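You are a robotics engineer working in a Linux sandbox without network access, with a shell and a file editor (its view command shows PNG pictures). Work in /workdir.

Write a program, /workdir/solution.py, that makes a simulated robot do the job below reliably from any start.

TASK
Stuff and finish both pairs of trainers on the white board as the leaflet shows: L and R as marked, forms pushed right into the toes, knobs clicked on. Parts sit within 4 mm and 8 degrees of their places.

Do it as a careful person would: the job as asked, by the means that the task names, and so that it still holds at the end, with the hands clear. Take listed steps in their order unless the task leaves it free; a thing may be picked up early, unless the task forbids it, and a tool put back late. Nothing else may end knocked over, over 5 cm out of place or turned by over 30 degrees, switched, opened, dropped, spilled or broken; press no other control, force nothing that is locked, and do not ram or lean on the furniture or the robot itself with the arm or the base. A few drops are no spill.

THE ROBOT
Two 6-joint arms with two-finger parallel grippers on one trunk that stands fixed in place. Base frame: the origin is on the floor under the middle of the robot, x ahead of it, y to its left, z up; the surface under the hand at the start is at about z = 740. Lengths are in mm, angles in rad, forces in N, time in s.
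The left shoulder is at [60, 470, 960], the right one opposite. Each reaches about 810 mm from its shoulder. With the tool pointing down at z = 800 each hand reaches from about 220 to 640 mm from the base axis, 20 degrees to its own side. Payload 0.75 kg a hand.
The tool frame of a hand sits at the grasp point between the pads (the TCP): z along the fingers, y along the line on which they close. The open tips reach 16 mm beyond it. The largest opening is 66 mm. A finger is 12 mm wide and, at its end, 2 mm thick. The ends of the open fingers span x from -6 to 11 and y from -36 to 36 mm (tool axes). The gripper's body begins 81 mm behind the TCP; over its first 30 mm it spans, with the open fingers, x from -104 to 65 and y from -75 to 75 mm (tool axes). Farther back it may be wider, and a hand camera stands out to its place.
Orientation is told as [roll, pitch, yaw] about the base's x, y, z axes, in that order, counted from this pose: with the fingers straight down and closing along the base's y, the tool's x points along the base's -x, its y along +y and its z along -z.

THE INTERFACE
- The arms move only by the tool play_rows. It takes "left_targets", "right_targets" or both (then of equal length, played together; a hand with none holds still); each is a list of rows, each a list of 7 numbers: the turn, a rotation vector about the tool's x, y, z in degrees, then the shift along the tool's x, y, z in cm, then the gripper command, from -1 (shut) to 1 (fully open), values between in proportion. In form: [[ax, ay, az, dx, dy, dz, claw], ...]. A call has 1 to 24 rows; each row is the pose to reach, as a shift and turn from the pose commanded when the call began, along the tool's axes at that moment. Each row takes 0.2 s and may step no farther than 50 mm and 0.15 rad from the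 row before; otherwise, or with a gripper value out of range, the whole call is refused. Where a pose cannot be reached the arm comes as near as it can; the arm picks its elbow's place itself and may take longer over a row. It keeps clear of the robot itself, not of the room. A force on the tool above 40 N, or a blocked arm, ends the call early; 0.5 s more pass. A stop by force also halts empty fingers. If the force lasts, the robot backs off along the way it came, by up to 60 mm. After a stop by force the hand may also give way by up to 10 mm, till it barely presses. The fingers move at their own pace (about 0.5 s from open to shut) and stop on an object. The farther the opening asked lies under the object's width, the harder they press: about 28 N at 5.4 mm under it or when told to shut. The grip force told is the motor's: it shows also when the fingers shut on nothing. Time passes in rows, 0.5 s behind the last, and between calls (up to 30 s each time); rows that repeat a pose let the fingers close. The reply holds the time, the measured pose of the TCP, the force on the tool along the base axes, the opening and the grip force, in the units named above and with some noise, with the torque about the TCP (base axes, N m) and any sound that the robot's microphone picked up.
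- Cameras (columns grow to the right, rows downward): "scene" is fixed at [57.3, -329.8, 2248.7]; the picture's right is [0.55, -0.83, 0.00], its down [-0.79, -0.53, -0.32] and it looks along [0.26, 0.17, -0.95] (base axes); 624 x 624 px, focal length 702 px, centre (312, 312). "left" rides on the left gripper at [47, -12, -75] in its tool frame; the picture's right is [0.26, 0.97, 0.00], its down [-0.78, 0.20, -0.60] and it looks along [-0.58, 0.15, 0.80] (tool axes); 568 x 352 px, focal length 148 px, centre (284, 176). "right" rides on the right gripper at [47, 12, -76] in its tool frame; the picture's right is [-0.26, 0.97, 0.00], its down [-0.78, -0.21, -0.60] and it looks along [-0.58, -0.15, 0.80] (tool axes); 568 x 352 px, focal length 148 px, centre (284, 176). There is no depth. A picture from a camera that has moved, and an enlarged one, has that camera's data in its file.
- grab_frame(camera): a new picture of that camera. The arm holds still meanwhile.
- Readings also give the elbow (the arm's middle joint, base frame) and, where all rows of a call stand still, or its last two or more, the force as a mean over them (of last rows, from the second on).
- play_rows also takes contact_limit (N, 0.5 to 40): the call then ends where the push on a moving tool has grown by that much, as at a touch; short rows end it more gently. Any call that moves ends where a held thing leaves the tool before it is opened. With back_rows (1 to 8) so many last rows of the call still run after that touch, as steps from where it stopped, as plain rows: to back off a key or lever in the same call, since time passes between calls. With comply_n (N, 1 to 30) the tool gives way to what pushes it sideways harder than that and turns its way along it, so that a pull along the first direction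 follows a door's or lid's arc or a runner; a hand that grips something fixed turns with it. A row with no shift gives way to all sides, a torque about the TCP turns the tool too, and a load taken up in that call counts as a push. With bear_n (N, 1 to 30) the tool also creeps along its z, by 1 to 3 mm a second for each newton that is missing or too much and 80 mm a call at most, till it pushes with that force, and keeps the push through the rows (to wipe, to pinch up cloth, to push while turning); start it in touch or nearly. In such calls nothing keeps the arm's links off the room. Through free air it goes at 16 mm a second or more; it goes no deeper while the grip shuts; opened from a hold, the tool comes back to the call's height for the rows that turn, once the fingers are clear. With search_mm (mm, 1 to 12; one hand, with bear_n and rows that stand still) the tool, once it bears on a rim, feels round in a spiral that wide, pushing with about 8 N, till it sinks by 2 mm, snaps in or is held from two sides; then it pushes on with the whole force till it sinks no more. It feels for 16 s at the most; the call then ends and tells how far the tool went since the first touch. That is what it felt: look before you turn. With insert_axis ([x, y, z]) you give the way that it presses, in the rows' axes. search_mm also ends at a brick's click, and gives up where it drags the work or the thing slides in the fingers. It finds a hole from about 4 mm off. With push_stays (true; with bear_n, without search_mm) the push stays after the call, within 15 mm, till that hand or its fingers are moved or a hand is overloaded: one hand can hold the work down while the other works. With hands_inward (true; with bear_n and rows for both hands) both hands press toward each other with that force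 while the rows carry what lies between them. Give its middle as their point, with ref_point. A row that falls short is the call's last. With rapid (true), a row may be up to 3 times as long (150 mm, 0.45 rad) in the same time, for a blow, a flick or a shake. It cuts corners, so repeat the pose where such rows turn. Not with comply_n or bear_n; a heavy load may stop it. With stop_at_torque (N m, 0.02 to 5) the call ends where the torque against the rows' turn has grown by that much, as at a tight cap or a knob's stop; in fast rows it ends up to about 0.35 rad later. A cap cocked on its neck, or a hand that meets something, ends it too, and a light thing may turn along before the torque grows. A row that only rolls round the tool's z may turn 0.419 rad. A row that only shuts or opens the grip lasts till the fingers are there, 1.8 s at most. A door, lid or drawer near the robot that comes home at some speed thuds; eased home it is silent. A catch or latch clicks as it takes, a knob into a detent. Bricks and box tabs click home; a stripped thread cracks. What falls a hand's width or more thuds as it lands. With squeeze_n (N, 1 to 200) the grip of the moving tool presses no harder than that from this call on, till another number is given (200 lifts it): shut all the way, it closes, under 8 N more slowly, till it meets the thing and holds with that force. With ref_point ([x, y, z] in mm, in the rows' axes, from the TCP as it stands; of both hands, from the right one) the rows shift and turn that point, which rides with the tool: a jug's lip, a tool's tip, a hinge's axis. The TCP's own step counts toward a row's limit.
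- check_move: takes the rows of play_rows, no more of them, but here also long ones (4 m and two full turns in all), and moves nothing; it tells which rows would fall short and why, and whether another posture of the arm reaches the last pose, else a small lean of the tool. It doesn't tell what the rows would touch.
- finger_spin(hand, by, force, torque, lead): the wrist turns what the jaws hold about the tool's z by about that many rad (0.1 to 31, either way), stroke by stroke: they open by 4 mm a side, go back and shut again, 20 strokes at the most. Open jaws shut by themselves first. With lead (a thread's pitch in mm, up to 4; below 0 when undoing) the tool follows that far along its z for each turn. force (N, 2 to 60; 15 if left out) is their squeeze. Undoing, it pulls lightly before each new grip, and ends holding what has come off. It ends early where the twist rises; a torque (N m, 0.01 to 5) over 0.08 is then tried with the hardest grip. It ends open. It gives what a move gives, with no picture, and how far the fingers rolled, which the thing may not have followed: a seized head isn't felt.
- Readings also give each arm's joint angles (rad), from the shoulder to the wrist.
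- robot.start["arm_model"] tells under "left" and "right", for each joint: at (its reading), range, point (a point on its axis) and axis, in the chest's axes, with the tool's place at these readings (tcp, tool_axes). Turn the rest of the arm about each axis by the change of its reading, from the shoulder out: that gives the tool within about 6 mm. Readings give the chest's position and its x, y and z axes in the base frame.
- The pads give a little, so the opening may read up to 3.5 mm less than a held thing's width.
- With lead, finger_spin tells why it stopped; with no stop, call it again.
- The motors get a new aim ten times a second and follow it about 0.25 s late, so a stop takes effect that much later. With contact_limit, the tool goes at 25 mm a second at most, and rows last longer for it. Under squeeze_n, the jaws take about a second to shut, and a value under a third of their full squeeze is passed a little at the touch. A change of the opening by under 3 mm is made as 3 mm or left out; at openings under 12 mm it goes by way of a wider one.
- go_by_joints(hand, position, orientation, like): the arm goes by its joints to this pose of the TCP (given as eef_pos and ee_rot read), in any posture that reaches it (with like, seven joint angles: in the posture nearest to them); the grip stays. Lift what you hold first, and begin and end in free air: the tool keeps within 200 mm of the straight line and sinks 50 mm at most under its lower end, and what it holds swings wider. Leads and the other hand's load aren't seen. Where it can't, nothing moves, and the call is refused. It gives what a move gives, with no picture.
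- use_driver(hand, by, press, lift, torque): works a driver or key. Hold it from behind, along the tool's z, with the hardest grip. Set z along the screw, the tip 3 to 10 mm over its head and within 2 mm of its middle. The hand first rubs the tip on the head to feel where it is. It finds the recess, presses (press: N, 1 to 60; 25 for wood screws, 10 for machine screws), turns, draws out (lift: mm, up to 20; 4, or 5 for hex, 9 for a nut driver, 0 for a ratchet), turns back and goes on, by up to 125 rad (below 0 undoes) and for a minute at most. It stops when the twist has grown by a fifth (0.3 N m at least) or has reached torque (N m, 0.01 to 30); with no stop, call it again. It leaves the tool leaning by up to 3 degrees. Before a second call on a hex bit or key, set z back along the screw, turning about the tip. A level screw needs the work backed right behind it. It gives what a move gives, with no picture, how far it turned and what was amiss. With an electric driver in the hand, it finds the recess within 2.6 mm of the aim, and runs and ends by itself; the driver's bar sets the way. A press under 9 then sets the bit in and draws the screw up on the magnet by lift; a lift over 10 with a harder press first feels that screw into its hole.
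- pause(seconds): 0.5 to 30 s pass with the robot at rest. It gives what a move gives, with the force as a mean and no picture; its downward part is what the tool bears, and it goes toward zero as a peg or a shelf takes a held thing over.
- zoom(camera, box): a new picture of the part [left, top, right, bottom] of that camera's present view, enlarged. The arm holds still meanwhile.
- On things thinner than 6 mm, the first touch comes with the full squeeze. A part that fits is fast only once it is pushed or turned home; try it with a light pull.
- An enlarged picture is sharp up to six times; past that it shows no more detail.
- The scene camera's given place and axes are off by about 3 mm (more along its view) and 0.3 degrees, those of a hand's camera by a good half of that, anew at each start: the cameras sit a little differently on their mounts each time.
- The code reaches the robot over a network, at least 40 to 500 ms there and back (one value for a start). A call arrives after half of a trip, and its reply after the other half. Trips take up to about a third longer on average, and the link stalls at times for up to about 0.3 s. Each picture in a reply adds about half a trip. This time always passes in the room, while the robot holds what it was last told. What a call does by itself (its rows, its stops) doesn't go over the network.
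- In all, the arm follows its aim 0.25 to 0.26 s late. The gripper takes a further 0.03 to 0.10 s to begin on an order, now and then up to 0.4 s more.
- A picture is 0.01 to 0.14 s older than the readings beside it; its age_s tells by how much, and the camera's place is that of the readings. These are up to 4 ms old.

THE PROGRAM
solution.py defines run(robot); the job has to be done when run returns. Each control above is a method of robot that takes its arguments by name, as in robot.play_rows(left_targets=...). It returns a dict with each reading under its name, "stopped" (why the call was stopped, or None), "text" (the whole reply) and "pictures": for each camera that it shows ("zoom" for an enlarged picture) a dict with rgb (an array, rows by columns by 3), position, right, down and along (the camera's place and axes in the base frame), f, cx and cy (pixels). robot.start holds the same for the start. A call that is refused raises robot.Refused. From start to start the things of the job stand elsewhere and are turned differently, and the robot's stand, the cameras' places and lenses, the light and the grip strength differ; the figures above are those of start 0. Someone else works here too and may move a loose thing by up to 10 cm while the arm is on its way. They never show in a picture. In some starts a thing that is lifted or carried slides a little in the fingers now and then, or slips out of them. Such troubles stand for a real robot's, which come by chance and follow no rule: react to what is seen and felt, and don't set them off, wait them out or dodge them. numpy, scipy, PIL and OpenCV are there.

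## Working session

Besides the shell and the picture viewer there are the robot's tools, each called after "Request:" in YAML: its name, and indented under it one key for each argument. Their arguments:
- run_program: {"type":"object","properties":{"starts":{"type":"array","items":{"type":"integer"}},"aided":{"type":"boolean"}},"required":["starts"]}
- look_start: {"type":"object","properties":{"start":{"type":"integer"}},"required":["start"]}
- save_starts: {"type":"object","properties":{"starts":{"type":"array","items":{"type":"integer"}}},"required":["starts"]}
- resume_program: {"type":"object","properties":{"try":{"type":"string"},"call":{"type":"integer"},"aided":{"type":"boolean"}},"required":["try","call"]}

Start 0 reads:
clock: 0.0
left_eef_pos: [347.4, 70.6, 1040.1]
left_ee_rot: [0.012, 0.009, 0.0]
left_ft_force: [0.6, -0.8, 0.9]
left_wrist_torque: [0.04, 0.01, 0.01]
left_gripper_width: 66.0
left_grip_force: 0.0
left_joint angles: [0.946, 0.511, 0.0, 0.902, 0.0, 1.744, 0.946]
left_elbow: [176.0, 309.0, 1193.0]
right_eef_pos: [343.7, -238.4, 1080.6]
right_ee_rot: [-0.009, 0.009, 0.0]
right_ft_force: [0.4, -0.2, 1.6]
right_wrist_torque: [-0.02, 0.06, 0.0]
right_gripper_width: 66.0
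right_grip_force: 0.1
right_joint angles: [0.684, 0.033, 0.0, 1.463, 0.0, 1.658, 0.684]
right_elbow: [114.0, -426.0, 1257.9]
chest position: [-0.1, 0.1, 959.9]
chest axes: [[1.0, -0.0002, 0.0], [0.0002, 1.0, 0.0], [0.0, 0.0, 1.0]]
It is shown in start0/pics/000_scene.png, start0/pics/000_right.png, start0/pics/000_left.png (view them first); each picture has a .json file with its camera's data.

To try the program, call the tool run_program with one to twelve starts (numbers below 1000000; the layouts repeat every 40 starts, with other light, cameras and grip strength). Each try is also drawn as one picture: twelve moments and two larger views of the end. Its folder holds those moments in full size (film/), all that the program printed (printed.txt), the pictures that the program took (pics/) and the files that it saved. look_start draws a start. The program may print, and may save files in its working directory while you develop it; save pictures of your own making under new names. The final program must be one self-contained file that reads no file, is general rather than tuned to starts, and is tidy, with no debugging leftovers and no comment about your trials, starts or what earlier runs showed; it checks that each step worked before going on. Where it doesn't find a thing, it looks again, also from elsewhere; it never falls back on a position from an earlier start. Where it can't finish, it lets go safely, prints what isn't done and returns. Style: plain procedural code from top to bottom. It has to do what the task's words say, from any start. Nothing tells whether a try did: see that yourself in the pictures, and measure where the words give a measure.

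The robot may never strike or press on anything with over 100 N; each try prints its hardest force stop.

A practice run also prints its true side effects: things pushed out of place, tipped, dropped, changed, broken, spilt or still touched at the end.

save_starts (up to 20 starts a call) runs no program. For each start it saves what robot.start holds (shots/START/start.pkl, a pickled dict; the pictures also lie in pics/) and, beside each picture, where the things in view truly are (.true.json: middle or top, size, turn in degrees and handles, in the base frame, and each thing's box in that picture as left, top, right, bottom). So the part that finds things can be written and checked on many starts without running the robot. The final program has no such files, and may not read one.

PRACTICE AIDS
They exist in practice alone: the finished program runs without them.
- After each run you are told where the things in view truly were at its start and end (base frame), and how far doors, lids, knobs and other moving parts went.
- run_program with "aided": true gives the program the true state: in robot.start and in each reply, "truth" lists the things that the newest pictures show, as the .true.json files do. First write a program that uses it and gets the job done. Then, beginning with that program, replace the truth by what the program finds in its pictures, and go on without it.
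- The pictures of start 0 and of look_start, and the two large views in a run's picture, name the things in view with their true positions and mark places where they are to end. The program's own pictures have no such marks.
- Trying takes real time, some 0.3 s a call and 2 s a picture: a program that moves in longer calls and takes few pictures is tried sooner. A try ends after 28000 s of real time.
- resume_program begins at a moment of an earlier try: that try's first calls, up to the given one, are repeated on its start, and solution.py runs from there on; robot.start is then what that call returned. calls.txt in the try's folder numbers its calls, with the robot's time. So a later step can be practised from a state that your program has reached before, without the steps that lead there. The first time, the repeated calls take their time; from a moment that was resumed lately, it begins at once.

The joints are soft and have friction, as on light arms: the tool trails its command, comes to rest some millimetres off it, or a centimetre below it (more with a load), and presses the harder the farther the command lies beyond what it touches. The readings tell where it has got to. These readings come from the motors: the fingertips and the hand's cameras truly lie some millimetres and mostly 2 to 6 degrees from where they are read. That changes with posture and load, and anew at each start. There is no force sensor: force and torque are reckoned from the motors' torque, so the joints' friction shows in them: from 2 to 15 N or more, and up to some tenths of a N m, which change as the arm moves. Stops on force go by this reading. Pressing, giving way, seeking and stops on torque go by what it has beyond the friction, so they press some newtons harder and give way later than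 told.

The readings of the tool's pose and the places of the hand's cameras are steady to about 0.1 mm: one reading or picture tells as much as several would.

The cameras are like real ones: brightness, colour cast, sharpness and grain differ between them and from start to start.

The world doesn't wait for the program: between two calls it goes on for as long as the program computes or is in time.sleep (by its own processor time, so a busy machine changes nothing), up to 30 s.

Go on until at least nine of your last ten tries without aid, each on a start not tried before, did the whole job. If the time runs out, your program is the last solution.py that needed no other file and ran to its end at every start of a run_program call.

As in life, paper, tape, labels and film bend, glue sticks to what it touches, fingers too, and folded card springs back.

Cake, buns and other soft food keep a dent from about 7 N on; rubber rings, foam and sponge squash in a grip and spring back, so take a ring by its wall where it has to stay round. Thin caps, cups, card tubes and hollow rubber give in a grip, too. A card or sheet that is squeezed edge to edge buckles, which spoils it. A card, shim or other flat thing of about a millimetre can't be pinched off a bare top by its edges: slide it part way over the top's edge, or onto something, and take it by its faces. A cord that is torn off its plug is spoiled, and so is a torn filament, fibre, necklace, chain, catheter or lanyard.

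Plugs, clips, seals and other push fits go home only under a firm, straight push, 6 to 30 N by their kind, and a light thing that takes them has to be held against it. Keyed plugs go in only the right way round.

```bash
cd /workdir; ls -laR . | head -50; cat start0/pics/*.json; nproc; free -g; python3 -c "import sys,numpy,scipy,cv2,PIL;print(sys.version,numpy.__version__,scipy.__version__,cv2.__version__)"; pip list 2>/dev/null
```

```text
.:
total 16
drwxr-xr-x  4 agent agent 4096 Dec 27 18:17 .
drwxr-xr-x 22 root  root  4096 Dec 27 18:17 ..
drwxr-xr-x  2 agent agent 4096 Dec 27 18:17 pics
drwxr-xr-x  3 agent agent 4096 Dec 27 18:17 start0

./pics:
total 8
drwxr-xr-x 2 agent agent 4096 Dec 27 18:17 .
drwxr-xr-x 4 agent agent 4096 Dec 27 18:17 ..

./start0:
total 12
drwxr-xr-x 3 agent agent 4096 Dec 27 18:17 .
drwxr-xr-x 4 agent agent 4096 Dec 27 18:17 ..
drwxr-xr-x 2 agent agent 4096 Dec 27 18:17 pics

./start0/pics:
total 1132
drwxr-xr-x 2 agent agent   4096 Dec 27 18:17 .
drwxr-xr-x 3 agent agent   4096 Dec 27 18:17 ..
-rw-r--r-- 1 agent agent    194 Jan  1  1970 000_left.json
-rw-r--r-- 1 agent agent 272927 Jan  1  1970 000_left.png
-rw-r--r-- 1 agent agent    198 Jan  1  1970 000_right.json
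-rw-r--r-- 1 agent agent 342558 Jan  1  1970 000_right.png
-rw-r--r-- 1 agent agent    195 Jan  1  1970 000_scene.json
-rw-r--r-- 1 agent agent 519260 Jan  1  1970 000_scene.png
{"position": [300.3, 56.4, 1114.9], "right": [-0.2556, 0.9666, 0.0149], "down": [0.7815, 0.1975, 0.5918], "along": [0.5691, 0.1629, -0.806], "f": 147.9, "cx": 284.0, "cy": 176.0, "age_s": 0.056}{"position": [296.6, -226.3, 1156.6], "right": [0.2552, 0.9668, -0.009], "down": [0.7815, -0.2009, 0.5907], "along": [0.5694, -0.1578, -0.8068], "f": 147.9, "cx": 284.0, "cy": 176.0, "age_s": 0.041}{"position": [57.3, -329.8, 2248.7], "right": [0.5536, -0.8328, 0.0], "down": [-0.7904, -0.5254, -0.315], "along": [0.2624, 0.1744, -0.9491], "f": 701.8, "cx": 312.0, "cy": 312.0, "age_s": 0.053}2
               total        used        free      shared  buff/cache   available
Mem:               3           0           3           0           0           3
Swap:              0           0           0
3.13.15 (main, Aug  5 2026, 12:25:43) [GCC 15.3.0] 2.3.5 1.16.1 4.12.0
```

View /workdir/start0/pics/000_scene.png

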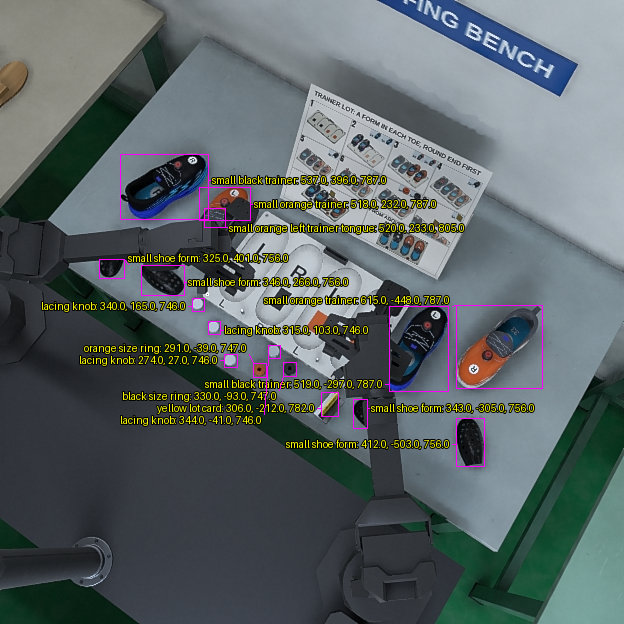

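View /workdir/start0/pics/000_right.png

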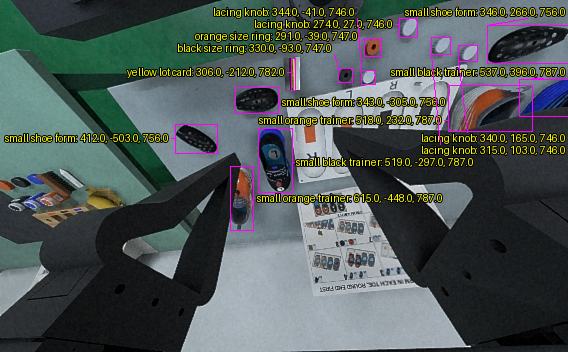

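View /workdir/start0/pics/000_left.png

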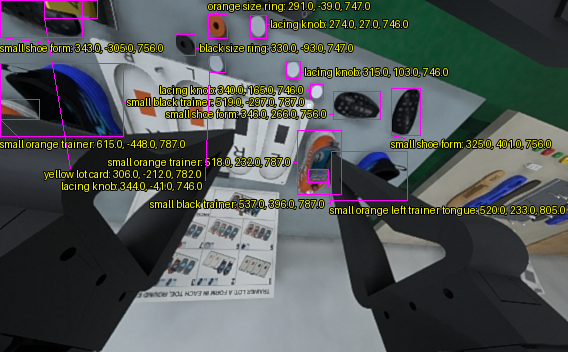

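Request:
save_starts:
  starts: [0,1,2,3,4,5,6,7,8,9,10,11,12,13,14,15,16,17,18,19]

```text
shots/0: start.pkl, pics/000_scene.true.json, pics/000_right.true.json, pics/000_left.true.json
shots/1: start.pkl, pics/000_scene.true.json, pics/000_right.true.json, pics/000_left.true.json
shots/2: start.pkl, pics/000_scene.true.json, pics/000_right.true.json, pics/000_left.true.json
shots/3: start.pkl, pics/000_scene.true.json, pics/000_right.true.json, pics/000_left.true.json
shots/4: start.pkl, pics/000_scene.true.json, pics/000_right.true.json, pics/000_left.true.json
shots/5: start.pkl, pics/000_scene.true.json, pics/000_right.true.json, pics/000_left.true.json
shots/6: start.pkl, pics/000_scene.true.json, pics/000_right.true.json, pics/000_left.true.json
shots/7: start.pkl, pics/000_scene.true.json, pics/000_right.true.json, pics/000_left.true.json
shots/8: start.pkl, pics/000_scene.true.json, pics/000_right.true.json, pics/000_left.true.json
shots/9: start.pkl, pics/000_scene.true.json, pics/000_right.true.json, pics/000_left.true.json
shots/10: start.pkl, pics/000_scene.true.json, pics/000_right.true.json, pics/000_left.true.json
shots/11: start.pkl, pics/000_scene.true.json, pics/000_right.true.json, pics/000_left.true.json
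shots/12: start.pkl, pics/000_scene.true.json, pics/000_right.true.json, pics/000_left.true.json
shots/13: start.pkl, pics/000_scene.true.json, pics/000_right.true.json, pics/000_left.true.json
shots/14: start.pkl, pics/000_scene.true.json, pics/000_right.true.json, pics/000_left.true.json
shots/15: start.pkl, pics/000_scene.true.json, pics/000_right.true.json, pics/000_left.true.json
shots/16: start.pkl, pics/000_scene.true.json, pics/000_right.true.json, pics/000_left.true.json
shots/17: start.pkl, pics/000_scene.true.json, pics/000_right.true.json, pics/000_left.true.json
shots/18: start.pkl, pics/000_scene.true.json, pics/000_right.true.json, pics/000_left.true.json
shots/19: start.pkl, pics/000_scene.true.json, pics/000_right.true.json, pics/000_left.true.json
```

```bash
cd /workdir; cat > solution.py <<'EOF'
import numpy as np
def run(robot):
    print({k:(v if k not in('pictures',) else list(v)) for k,v in robot.start.items()})
    print([m for m in dir(robot) if not m.startswith('_')])
    r=robot.zoom(camera='scene', box=[280,75,500,295])
    print(r['text'])
    print({k:v for k,v in r['pictures']['zoom'].items() if k!='rgb'}, r['pictures']['zoom']['rgb'].shape)
    for b in ([295,80,399,184],[390,120,494,224],[280,150,384,254],[360,190,464,294],[200,200,400,400]):
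        r=robot.zoom(camera='scene', box=b)
        print(r['clock'])
EOF
```

```text
(no output)
```

Request:
run_program:
  starts: [0]
  aided: true

```text
start 0: the program crashed; ended at 0 s after 2 calls; force stops 0; side effects: none; picture: runs/002_start0/film.png
truly, at the start (base frame, mm): small black trainer middle [519.0, -297.0, 787.0], turned -91.0 degrees; small shoe form middle [325.0, 401.0, 756.0], turned 115.0 degrees; small black trainer middle [537.0, 396.0, 787.0], turned -108.0 degrees; small shoe form middle [346.0, 266.0, 756.0], turned -178.0 degrees; small orange trainer middle [518.0, 232.0, 787.0], turned -83.0 degrees; small shoe form middle [343.0, -305.0, 756.0], turned -3.0 degrees; small orange trainer middle [615.0, -448.0, 787.0], turned 75.0 degrees; small shoe form middle [412.0, -503.0, 756.0], turned -51.0 degrees; black size ring middle [330.0, -93.0, 747.0], turned 17.0 degrees; orange size ring middle [291.0, -39.0, 747.0], turned -9.0 degrees; yellow lot card middle [306.0, -212.0, 782.0], turned -7.0 degrees; lacing knob middle [340.0, 165.0, 746.0], turned -17.0 degrees; lacing knob middle [315.0, 103.0, 746.0], turned -178.0 degrees; lacing knob middle [274.0, 27.0, 746.0], turned -160.0 degrees; lacing knob middle [344.0, -41.0, 746.0], turned 88.0 degrees; small orange left trainer tongue middle [520.0, 233.0, 805.0], turned to 0.0 degrees (shut -40.0, open 75.0)
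truly, at the end (base frame, mm): small black trainer middle [519.0, -297.0, 787.0], turned -91.0 degrees; small shoe form middle [325.0, 401.0, 756.0], turned 115.0 degrees; small black trainer middle [537.0, 396.0, 787.0], turned -108.0 degrees; small shoe form middle [346.0, 266.0, 756.0], turned -178.0 degrees; small orange trainer middle [518.0, 232.0, 787.0], turned -83.0 degrees; small shoe form middle [343.0, -305.0, 756.0], turned -3.0 degrees; small orange trainer middle [615.0, -448.0, 787.0], turned 75.0 degrees; small shoe form middle [412.0, -503.0, 756.0], turned -51.0 degrees; black size ring middle [330.0, -93.0, 747.0], turned 17.0 degrees; orange size ring middle [291.0, -39.0, 747.0], turned -9.0 degrees; yellow lot card middle [306.0, -212.0, 782.0], turned -7.0 degrees; lacing knob middle [340.0, 165.0, 746.0], turned -17.0 degrees; lacing knob middle [315.0, 103.0, 746.0], turned -178.0 degrees; lacing knob middle [274.0, 27.0, 746.0], turned -160.0 degrees; lacing knob middle [344.0, -41.0, 746.0], turned 88.0 degrees; small orange left trainer tongue middle [520.0, 233.0, 805.0], turned to 0.0 degrees (shut -40.0, open 75.0)
truly, parts that move: small orange left trainer tongue turns from -40 (shut) to 75 (open) degrees: 0 at the start, 0 to 0 on the way, 0 at the end
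'size': [27.0, 27.0, 12.0], 'yaw': 88.0, 'tilt': 0, 'foot_top_z': [740.0, 751.0]}, {'name': 'small orange left trainer tongue', 'centre': [520.0, 233.0, 805.0], 'moves': 'turns', 'axis': [-0.12, 0.99, 0.0], 'pivot': [540.0, 235.0, 803.0], 'now': 0.0, 'shut_open': [-40.0, 75.0]}], 'pictures': ['scene', 'right', 'left'], 'arm_model': {'left': {'at': [0.94667, 0.51103, 0.0, 0.90164, 0.00052, 1.74411, 0.94527], 'range': [[-3.05433, 3.05433], [-1.81514, 1.22173], [0.0, 0.0], [0.03491, 3.10669], [-3.05433, 3.05433], [-1.8326, 2.19911], [-3.05433, 3.05433]], 'point': [[60.0, 470.0, -48.1], [60.0, 470.0, 0.0], [60.0, 470.0, 0.0], [176.1, 308.8, 232.6], [291.5, 148.5, 264.1], [349.2, 68.4, 279.8], [348.2, 69.7, 175.1]], 'axis': [[0.0, 0.0, -1.0], [0.8115, 0.5844, 0.0], [0.0, 0.0, 0.0], [0.8115, 0.5844, 0.0], [-0.5771, 0.8013, -0.1575], [0.8115, 0.5843, -0.0006], [0.0093, -0.012, 0.9999]], 'slides': [False, False, False, False, False, False, False], 'tcp': [347.4, 70.8, 80.1], 'tool_axes': [[-1.0, 0.0006, 0.0085], [0.0007, 0.9999, 0.012], [-0.0085, 0.012, -0.9999]]}, 'right': {'at': [0.68469, 0.03368, 0.0, 1.46241, -0.00017, 1.65771, 0.68347], 'range': [[-3.05433, 3.05433], [-1.81514, 1.22173], [0.0, 0.0], [0.03491, 3.10669], [-3.05433, 3.05433], [-1.8326, 2.19911], [-3.05433, 3.05433]], 'point': [[60.0, -470.0, -48.0], [60.0, -470.0, 0.0], [60.0, -470.0, 0.0], [113.9, -426.0, 297.8], [268.4, -299.8, 312.8], [345.6, -236.8, 320.3], [344.7, -237.6, 215.5]], 'axis': [[0.0, 0.0, 1.0], [-0.6325, 0.7746, 0.0], [0.0, 0.0, 0.0], [-0.6325, 0.7746, 0.0], [0.7724, 0.6307, 0.0747], [-0.6325, 0.7746, -0.0003], [-0.0093, -0.0079, -0.9999]], 'slides': [False, False, False, False, False, False, False], 'tcp': [343.9, -238.3, 120.5], 'tool_axes': [[-1.0, -0.0005, 0.0085], [-0.0006, 1.0, -0.0079],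 [-0.0085, -0.0079, -0.9999]]}}}
['Refused', 'start']
2.84 times; it has an f, cx and cy of its own
{'position': array([  57.3, -329.8, 2248.7]), 'right': array([ 0.5536, -0.8328,  0.    ]), 'down': array([-0.7904, -0.5254, -0.315 ]), 'along': array([ 0.2624,  0.1744, -0.9491]), 'f': 1990.4, 'cx': 90.8, 'cy': 672.2, 'age_s': 0.046} (624, 624, 3)
Traceback (most recent call last):
  File "solution.py", line 10, in run
    print(r['clock'])
          ~^^^^^^^^^
KeyError: 'clock'
```

```bash
cd /workdir; ls -R runs/002_start0 | head -50; cat runs/002_start0/printed.txt | head -c 9000; echo; cat shots/0/pics/000_scene.true.json
```

```text
runs/002_start0:
calls.txt
film
film.png
pics
printed.txt
solution.py

runs/002_start0/film:
00_0s.png
01_0s.png
02_0s.png
03_0s.png
04_0s.png
05_0s.png
06_0s.png
07_0s.png
08_0s.png
09_0s.png
10_0s.png
11_0s.png

runs/002_start0/pics:
000_left.json
000_left.png
000_right.json
000_right.png
000_scene.json
000_scene.png
001_zoom.json
001_zoom.png
002_zoom.json
002_zoom.png
{'stopped': None, 'text': 'clock: 0.0\nleft_eef_pos: [347.4, 70.6, 1040.1]\nleft_ee_rot: [0.012, 0.009, 0.0]\nleft_ft_force: [0.6, -0.8, 0.9]\nleft_wrist_torque: [0.04, 0.01, 0.01]\nleft_gripper_width: 66.0\nleft_grip_force: 0.0\nleft_joint angles: [0.946, 0.511, 0.0, 0.902, 0.0, 1.744, 0.946]\nleft_elbow: [176.0, 309.0, 1193.0]\nright_eef_pos: [343.7, -238.4, 1080.6]\nright_ee_rot: [-0.009, 0.009, 0.0]\nright_ft_force: [0.4, -0.2, 1.6]\nright_wrist_torque: [-0.02, 0.06, 0.0]\nright_gripper_width: 66.0\nright_grip_force: 0.1\nright_joint angles: [0.684, 0.033, 0.0, 1.463, 0.0, 1.658, 0.684]\nright_elbow: [114.0, -426.0, 1257.9]\nchest position: [-0.1, 0.1, 959.9]\nchest axes: [[1.0, -0.0002, 0.0], [0.0002, 1.0, 0.0], [0.0, 0.0, 1.0]]', 'clock': 0.0, 'left_eef_pos': [347.4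, 70.6, 1040.1], 'left_ee_rot': [0.012, 0.009, 0.0], 'left_ft_force': [0.6, -0.8, 0.9], 'left_wrist_torque': [0.04, 0.01, 0.01], 'left_gripper_width': 66.0, 'left_grip_force': 0.0, 'left_joint angles': [0.946, 0.511, 0.0, 0.902, 0.0, 1.744, 0.946], 'left_elbow': [176.0, 309.0, 1193.0], 'right_eef_pos': [343.7, -238.4, 1080.6], 'right_ee_rot': [-0.009, 0.009, 0.0], 'right_ft_force': [0.4, -0.2, 1.6], 'right_wrist_torque': [-0.02, 0.06, 0.0], 'right_gripper_width': 66.0, 'right_grip_force': 0.1, 'right_joint angles': [0.684, 0.033, 0.0, 1.463, 0.0, 1.658, 0.684], 'right_elbow': [114.0, -426.0, 1257.9], 'chest position': [-0.1, 0.1, 959.9], 'chest axes': [[1.0, -0.0002, 0.0], [0.0002, 1.0, 0.0], [0.0, 0.0, 1.0]], 'truth': [{'name': 'small black trainer', 'centre': [519.0, -297.0, 787.0], 'size': [81.0, 222.0, 94.0], 'yaw': -91.0, 'tilt': 0, 'foot_top_z': [740.0, 834.0]}, {'name': 'small shoe form', 'centre': [325.0, 401.0, 756.0], 'size': [57.0, 102.0, 32.0], 'yaw': 115.0, 'tilt': 0, 'foot_top_z': [740.0, 772.0]}, {'name': 'small black trainer', 'centre': [537.0, 396.0, 787.0], 'size': [81.0, 222.0, 94.0], 'yaw': -108.0, 'tilt': 0, 'foot_top_z': [740.0, 834.0]}, {'name': 'small shoe form', 'centre': [346.0, 266.0, 756.0], 'size': [57.0, 102.0, 32.0], 'yaw': -178.0, 'tilt': 0, 'foot_top_z': [740.0, 772.0]}, {'name': 'small orange trainer', 'centre': [518.0, 232.0, 787.0], 'size': [81.0, 222.0, 94.0], 'yaw': -83.0, 'tilt': 0, 'foot_top_z': [740.0, 834.0]}, {'name': 'small shoe form', 'centre': [343.0, -305.0, 756.0], 'size': [57.0, 102.0, 32.0], 'yaw': -3.0, 'tilt': 0, 'foot_top_z': [740.0, 772.0]}, {'name': 'small orange trainer', 'centre': [615.0, -448.0, 787.0], 'size': [81.0, 222.0, 94.0], 'yaw': 75.0, 'tilt': 0, 'foot_top_z': [740.0, 834.0]}, {'name': 'small shoe form',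 'centre': [412.0, -503.0, 756.0], 'size': [57.0, 102.0, 32.0], 'yaw': -51.0, 'tilt': 0, 'foot_top_z': [740.0, 772.0]}, {'name': 'black size ring', 'centre': [330.0, -93.0, 747.0], 'size': [27.0, 26.0, 14.0], 'yaw': 17.0, 'tilt': 0, 'foot_top_z': [740.0, 754.0]}, {'name': 'orange size ring', 'centre': [291.0, -39.0, 747.0], 'size': [27.0, 26.0, 14.0], 'yaw': -9.0, 'tilt': 0, 'foot_top_z': [740.0, 754.0]}, {'name': 'yellow lot card', 'centre': [306.0, -212.0, 782.0], 'size': [50.0, 3.0, 75.0], 'yaw': -7.0, 'tilt': 0, 'foot_top_z': [745.0, 820.0]}, {'name': 'lacing knob', 'centre': [340.0, 165.0, 746.0], 'size': [27.0, 27.0, 12.0], 'yaw': -17.0, 'tilt': 0, 'foot_top_z': [740.0, 751.0]}, {'name': 'lacing knob', 'centre': [315.0, 103.0, 746.0], 'size': [27.0, 27.0, 12.0], 'yaw': -178.0, 'tilt': 0, 'foot_top_z': [740.0, 751.0]}, {'name': 'lacing knob', 'centre': [274.0, 27.0, 746.0], 'size': [27.0, 27.0, 12.0], 'yaw': -160.0, 'tilt': 0, 'foot_top_z': [740.0, 751.0]}, {'name': 'lacing knob', 'centre': [344.0, -41.0, 746.0], 'size': [27.0, 27.0, 12.0], 'yaw': 88.0, 'tilt': 0, 'foot_top_z': [740.0, 751.0]}, {'name': 'small orange left trainer tongue', 'centre': [520.0, 233.0, 805.0], 'moves': 'turns', 'axis': [-0.12, 0.99, 0.0], 'pivot': [540.0, 235.0, 803.0], 'now': 0.0, 'shut_open': [-40.0, 75.0]}], 'pictures': ['scene', 'right', 'left'], 'arm_model': {'left': {'at': [0.94667, 0.51103, 0.0, 0.90164, 0.00052, 1.74411, 0.94527], 'range': [[-3.05433, 3.05433], [-1.81514, 1.22173], [0.0, 0.0], [0.03491, 3.10669], [-3.05433, 3.05433], [-1.8326, 2.19911], [-3.05433, 3.05433]], 'point': [[60.0, 470.0, -48.1], [60.0, 470.0, 0.0], [60.0, 470.0, 0.0], [176.1, 308.8, 232.6], [291.5, 148.5, 264.1], [349.2, 68.4, 279.8], [348.2, 69.7, 175.1]], 'axis': [[0.0, 0.0, -1.0], [0.8115, 0.5844, 0.0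], [0.0, 0.0, 0.0], [0.8115, 0.5844, 0.0], [-0.5771, 0.8013, -0.1575], [0.8115, 0.5843, -0.0006], [0.0093, -0.012, 0.9999]], 'slides': [False, False, False, False, False, False, False], 'tcp': [347.4, 70.8, 80.1], 'tool_axes': [[-1.0, 0.0006, 0.0085], [0.0007, 0.9999, 0.012], [-0.0085, 0.012, -0.9999]]}, 'right': {'at': [0.68469, 0.03368, 0.0, 1.46241, -0.00017, 1.65771, 0.68347], 'range': [[-3.05433, 3.05433], [-1.81514, 1.22173], [0.0, 0.0], [0.03491, 3.10669], [-3.05433, 3.05433], [-1.8326, 2.19911], [-3.05433, 3.05433]], 'point': [[60.0, -470.0, -48.0], [60.0, -470.0, 0.0], [60.0, -470.0, 0.0], [113.9, -426.0, 297.8], [268.4, -299.8, 312.8], [345.6, -236.8, 320.3], [344.7, -237.6, 215.5]], 'axis': [[0.0, 0.0, 1.0], [-0.6325, 0.7746, 0.0], [0.0, 0.0, 0.0], [-0.6325, 0.7746, 0.0], [0.7724, 0.6307, 0.0747], [-0.6325, 0.7746, -0.0003], [-0.0093, -0.0079, -0.9999]], 'slides': [False, False, False, False, False, False, False], 'tcp': [343.9, -238.3, 120.5], 'tool_axes': [[-1.0, -0.0005, 0.0085], [-0.0006, 1.0, -0.0079], [-0.0085, -0.0079, -0.9999]]}}}
['Refused', 'start']
2.84 times; it has an f, cx and cy of its own
{'position': array([  57.3, -329.8, 2248.7]), 'right': array([ 0.5536, -0.8328,  0.    ]), 'down': array([-0.7904, -0.5254, -0.315 ]), 'along': array([ 0.2624,  0.1744, -0.9491]), 'f': 1990.4, 'cx': 90.8, 'cy': 672.2, 'age_s': 0.046} (624, 624, 3)
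Traceback (most recent call last):
  File "solution.py", line 10, in run
    print(r['clock'])
          ~^^^^^^^^^
KeyError: 'clock'

{"time_s": 0.0, "things": [{"name": "small black trainer", "centre": [519.0, -297.0, 787.0], "size": [81.0, 222.0, 94.0], "yaw": -91.0, "tilt": 0, "foot_top_z": [740.0, 834.0], "box": [389, 306, 448, 391]}, {"name": "small shoe form", "centre": [325.0, 401.0, 756.0], "size": [57.0, 102.0, 32.0], "yaw": 115.0, "tilt": 0, "foot_top_z": [740.0, 772.0], "box": [99, 259, 124, 278]}, {"name": "small black trainer", "centre": [537.0, 396.0, 787.0], "size": [81.0, 222.0, 94.0], "yaw": -108.0, "tilt": 0, "foot_top_z": [740.0, 834.0], "box": [120, 154, 208, 219]}, {"name": "small shoe form", "centre": [346.0, 266.0, 756.0], "size": [57.0, 102.0, 32.0], "yaw": -178.0, "tilt": 0, "foot_top_z": [740.0, 772.0], "box": [141, 265, 184, 295]}, {"name": "small orange trainer", "centre": [518.0, 232.0, 787.0], "size": [81.0, 222.0, 94.0], "yaw": -83.0, "tilt": 0, "foot_top_z": [740.0, 834.0], "box": [199, 187, 250, 220]}, {"name": "small shoe form", "centre": [343.0, -305.0, 756.0], "size": [57.0, 102.0, 32.0], "yaw": -3.0, "tilt": 0, "foot_top_z": [740.0, 772.0], "box": [353, 399, 367, 428]}, {"name": "small orange trainer", "centre": [615.0, -448.0, 787.0], "size": [81.0, 222.0, 94.0], "yaw": 75.0, "tilt": 0, "foot_top_z": [740.0, 834.0], "box": [456, 305, 542, 388]}, {"name": "small shoe form", "centre": [412.0, -503.0, 756.0], "size": [57.0, 102.0, 32.0], "yaw": -51.0, "tilt": 0, "foot_top_z": [740.0, 772.0], "box": [456, 418, 484, 466]}, {"name": "black size ring", "centre": [330.0, -93.0, 747.0], "size": [27.0, 26.0, 14.0], "yaw": 17.0, "tilt": 0, "foot_top_z": [740.0, 754.0], "box": [283, 362, 296, 376]}, {"name": "orange size ring", "centre": [291.0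, -39.0, 747.0], "size": [27.0, 26.0, 14.0], "yaw": -9.0, "tilt": 0, "foot_top_z": [740.0, 754.0], "box": [253, 363, 266, 377]}, {"name": "yellow lot card", "centre": [306.0, -212.0, 782.0], "size": [50.0, 3.0, 75.0], "yaw": -7.0, "tilt": 0, "foot_top_z": [745.0, 820.0], "box": [321, 392, 338, 416]}, {"name": "lacing knob", "centre": [340.0, 165.0, 746.0], "size": [27.0, 27.0, 12.0], "yaw": -17.0, "tilt": 0, "foot_top_z": [740.0, 751.0], "box": [192, 298, 204, 311]}, {"name": "lacing knob", "centre": [315.0, 103.0, 746.0], "size": [27.0, 27.0, 12.0], "yaw": -178.0, "tilt": 0, "foot_top_z": [740.0, 751.0], "box": [208, 321, 220, 334]}, {"name": "lacing knob", "centre": [274.0, 27.0, 746.0], "size": [27.0, 27.0, 12.0], "yaw": -160.0, "tilt": 0, "foot_top_z": [740.0, 751.0], "box": [224, 354, 237, 367]}, {"name": "lacing knob", "centre": [344.0, -41.0, 746.0], "size": [27.0, 27.0, 12.0], "yaw": 88.0, "tilt": 0, "foot_top_z": [740.0, 751.0], "box": [268, 345, 280, 358]}, {"name": "small orange left trainer tongue", "centre": [520.0, 233.0, 805.0], "moves": "turns", "axis": [-0.12, 0.99, 0.0], "pivot": [540.0, 235.0, 803.0], "now": 0.0, "shut_open": [-40.0, 75.0], "box": [204, 208, 225, 227]}]}
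```

```bash
cd /workdir; cat > solution.py <<'EOF'
import numpy as np
def run(robot):
    r=robot.zoom(camera='scene', box=[280,75,500,295])
    for b in ([295,80,399,184],[390,120,494,224],[280,150,384,254],[360,190,464,294],[200,200,400,400],[110,140,260,290],[380,290,550,460]):
        r=robot.zoom(camera='scene', box=b)
        print(r['text'], list(r))
EOF
```

```text
(no output)
```

Request:
run_program:
  starts: [0]
  aided: true

```text
start 0: the program ran to its end; ended at 1 s after 8 calls; force stops 0; side effects: none; picture: runs/003_start0/film.png
truly, at the start (base frame, mm): small black trainer middle [519.0, -297.0, 787.0], turned -91.0 degrees; small shoe form middle [325.0, 401.0, 756.0], turned 115.0 degrees; small black trainer middle [537.0, 396.0, 787.0], turned -108.0 degrees; small shoe form middle [346.0, 266.0, 756.0], turned -178.0 degrees; small orange trainer middle [518.0, 232.0, 787.0], turned -83.0 degrees; small shoe form middle [343.0, -305.0, 756.0], turned -3.0 degrees; small orange trainer middle [615.0, -448.0, 787.0], turned 75.0 degrees; small shoe form middle [412.0, -503.0, 756.0], turned -51.0 degrees; black size ring middle [330.0, -93.0, 747.0], turned 17.0 degrees; orange size ring middle [291.0, -39.0, 747.0], turned -9.0 degrees; yellow lot card middle [306.0, -212.0, 782.0], turned -7.0 degrees; lacing knob middle [340.0, 165.0, 746.0], turned -17.0 degrees; lacing knob middle [315.0, 103.0, 746.0], turned -178.0 degrees; lacing knob middle [274.0, 27.0, 746.0], turned -160.0 degrees; lacing knob middle [344.0, -41.0, 746.0], turned 88.0 degrees; small orange left trainer tongue middle [520.0, 233.0, 805.0], turned to 0.0 degrees (shut -40.0, open 75.0)
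truly, at the end (base frame, mm): small black trainer middle [519.0, -297.0, 787.0], turned -91.0 degrees; small shoe form middle [325.0, 401.0, 756.0], turned 115.0 degrees; small black trainer middle [537.0, 396.0, 787.0], turned -108.0 degrees; small shoe form middle [346.0, 266.0, 756.0], turned -178.0 degrees; small orange trainer middle [518.0, 232.0, 787.0], turned -83.0 degrees; small shoe form middle [343.0, -305.0, 756.0], turned -3.0 degrees; small orange trainer middle [615.0, -448.0, 787.0], turned 75.0 degrees; small shoe form middle [412.0, -503.0, 756.0], turned -51.0 degrees; black size ring middle [330.0, -93.0, 747.0], turned 17.0 degrees; orange size ring middle [291.0, -39.0, 747.0], turned -9.0 degrees; yellow lot card middle [306.0, -212.0, 782.0], turned -7.0 degrees; lacing knob middle [340.0, 165.0, 746.0], turned -17.0 degrees; lacing knob middle [315.0, 103.0, 746.0], turned -178.0 degrees; lacing knob middle [274.0, 27.0, 746.0], turned -160.0 degrees; lacing knob middle [344.0, -41.0, 746.0], turned 88.0 degrees; small orange left trainer tongue middle [520.0, 233.0, 805.0], turned to 0.0 degrees (shut -40.0, open 75.0)
truly, parts that move: small orange left trainer tongue turns from -40 (shut) to 75 (open) degrees: 0 at the start, 0 to 0 on the way, 0 at the end
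6.00 times; it has an f, cx and cy of its own ['stopped', 'text', '6.00 times; it has an f, cx and cy of its own', 'truth', 'pictures']
6.00 times; it has an f, cx and cy of its own ['stopped', 'text', '6.00 times; it has an f, cx and cy of its own', 'truth', 'pictures']
6.00 times; it has an f, cx and cy of its own ['stopped', 'text', '6.00 times; it has an f, cx and cy of its own', 'truth', 'pictures']
6.00 times; it has an f, cx and cy of its own ['stopped', 'text', '6.00 times; it has an f, cx and cy of its own', 'truth', 'pictures']
3.12 times; it has an f, cx and cy of its own ['stopped', 'text', '3.12 times; it has an f, cx and cy of its own', 'truth', 'pictures']
4.16 times; it has an f, cx and cy of its own ['stopped', 'text', '4.16 times; it has an f, cx and cy of its own', 'truth', 'pictures']
3.67 times; it has an f, cx and cy of its own ['stopped', 'text', '3.67 times; it has an f, cx and cy of its own', 'truth', 'pictures']
```

View /workdir/runs/002_start0/pics/001_zoom.png

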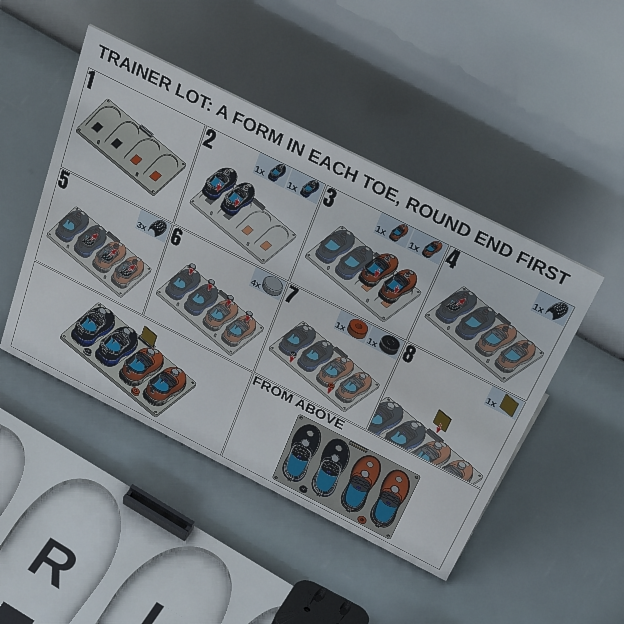

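View /workdir/runs/002_start0/film.png

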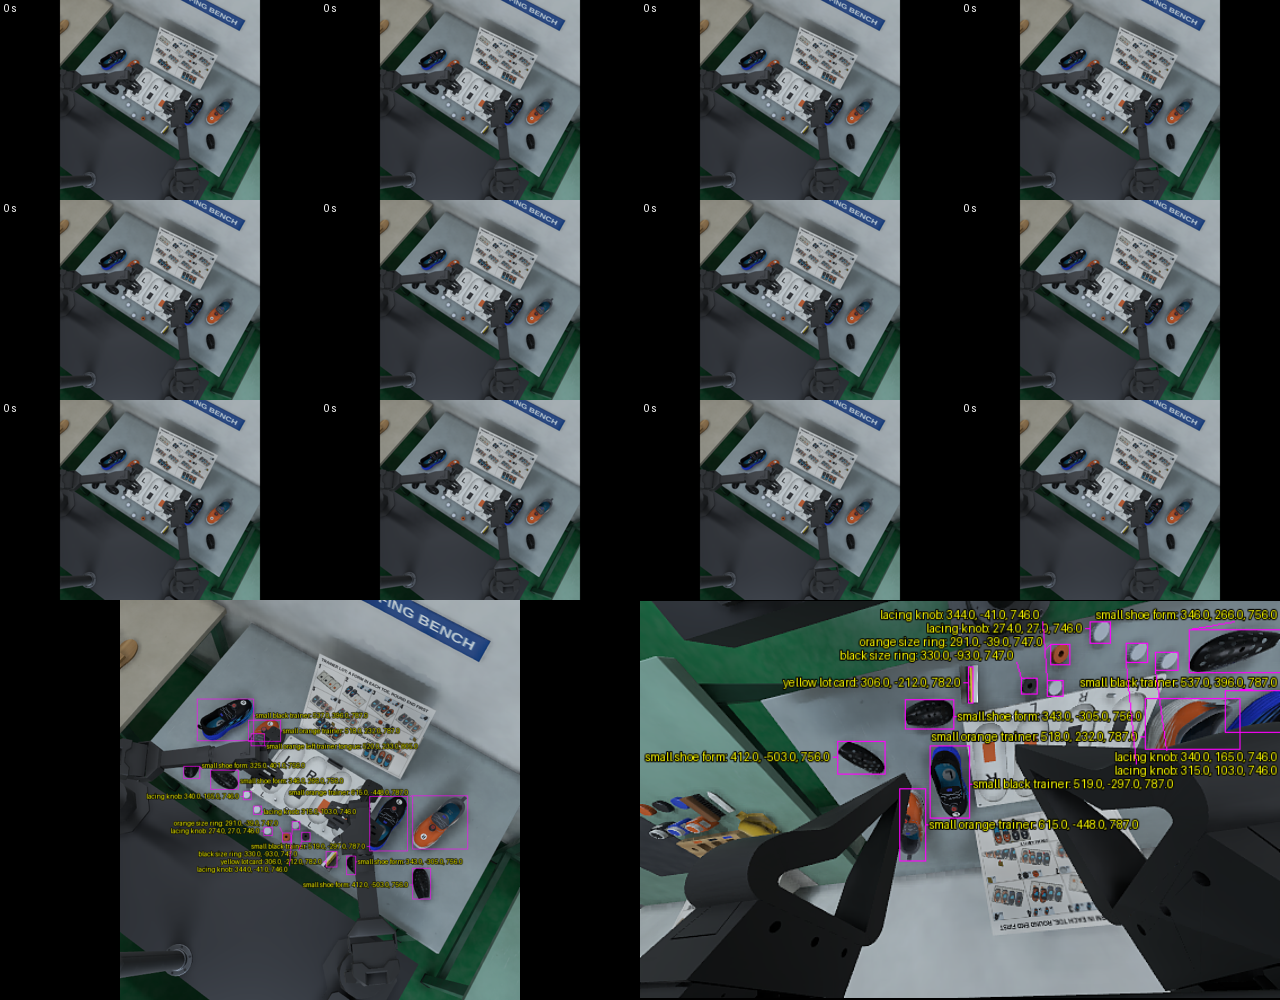

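```bash
cd /workdir; mkdir -p w; cat > util.py <<'EOF'
import json, numpy as np, cv2
from PIL import Image
def load(path):
    path=path[:-4] if path.endswith('.png') else path
    c=json.load(open(path+'.json'))
    c={k:(np.array(v,float) if isinstance(v,list) else v) for k,v in c.items()}
    c['rgb']=np.array(Image.open(path+'.png').convert('RGB'))
    return c
def proj(c,P):
    P=np.asarray(P,float); d=P-c['position']
    z=d@c['along']
    return np.stack([c['cx']+c['f']*(d@c['right'])/z, c['cy']+c['f']*(d@c['down'])/z],-1)
def ray(c,uv):
    uv=np.asarray(uv,float)
    return c['along']+((uv[...,0:1]-c['cx'])/c['f'])*c['right']+((uv[...,1:2]-c['cy'])/c['f'])*c['down']
def onz(c,uv,z):
    d=ray(c,uv); t=(z-c['position'][2])/d[...,2:3]
    return c['position']+t*d
def ortho(c,x0,x1,y0,y1,z,res=1.0):
    xs=np.arange(x1,x0,-res); ys=np.arange(y1,y0,-res)
    X,Y=np.meshgrid(xs,ys,indexing='ij')
    uv=proj(c,np.stack([X,Y,np.full_like(X,z)],-1)).astype(np.float32)-0.5
    return cv2.remap(c['rgb'],uv[...,0],uv[...,1],cv2.INTER_CUBIC)
def save(im,p): Image.fromarray(np.ascontiguousarray(im)).save(p)
EOF
python3 - <<'EOF'
from util import *
ims=[]
for i in (2,3,4,5):
    c=load(f'runs/003_start0/pics/00{i}_zoom')
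    im=Image.fromarray(c['rgb']).resize((1000,1000),Image.LANCZOS).rotate(27,Image.BICUBIC)
    im.save(f'w/leaf{i}.png')
EOF
```

```text
(no output)
```

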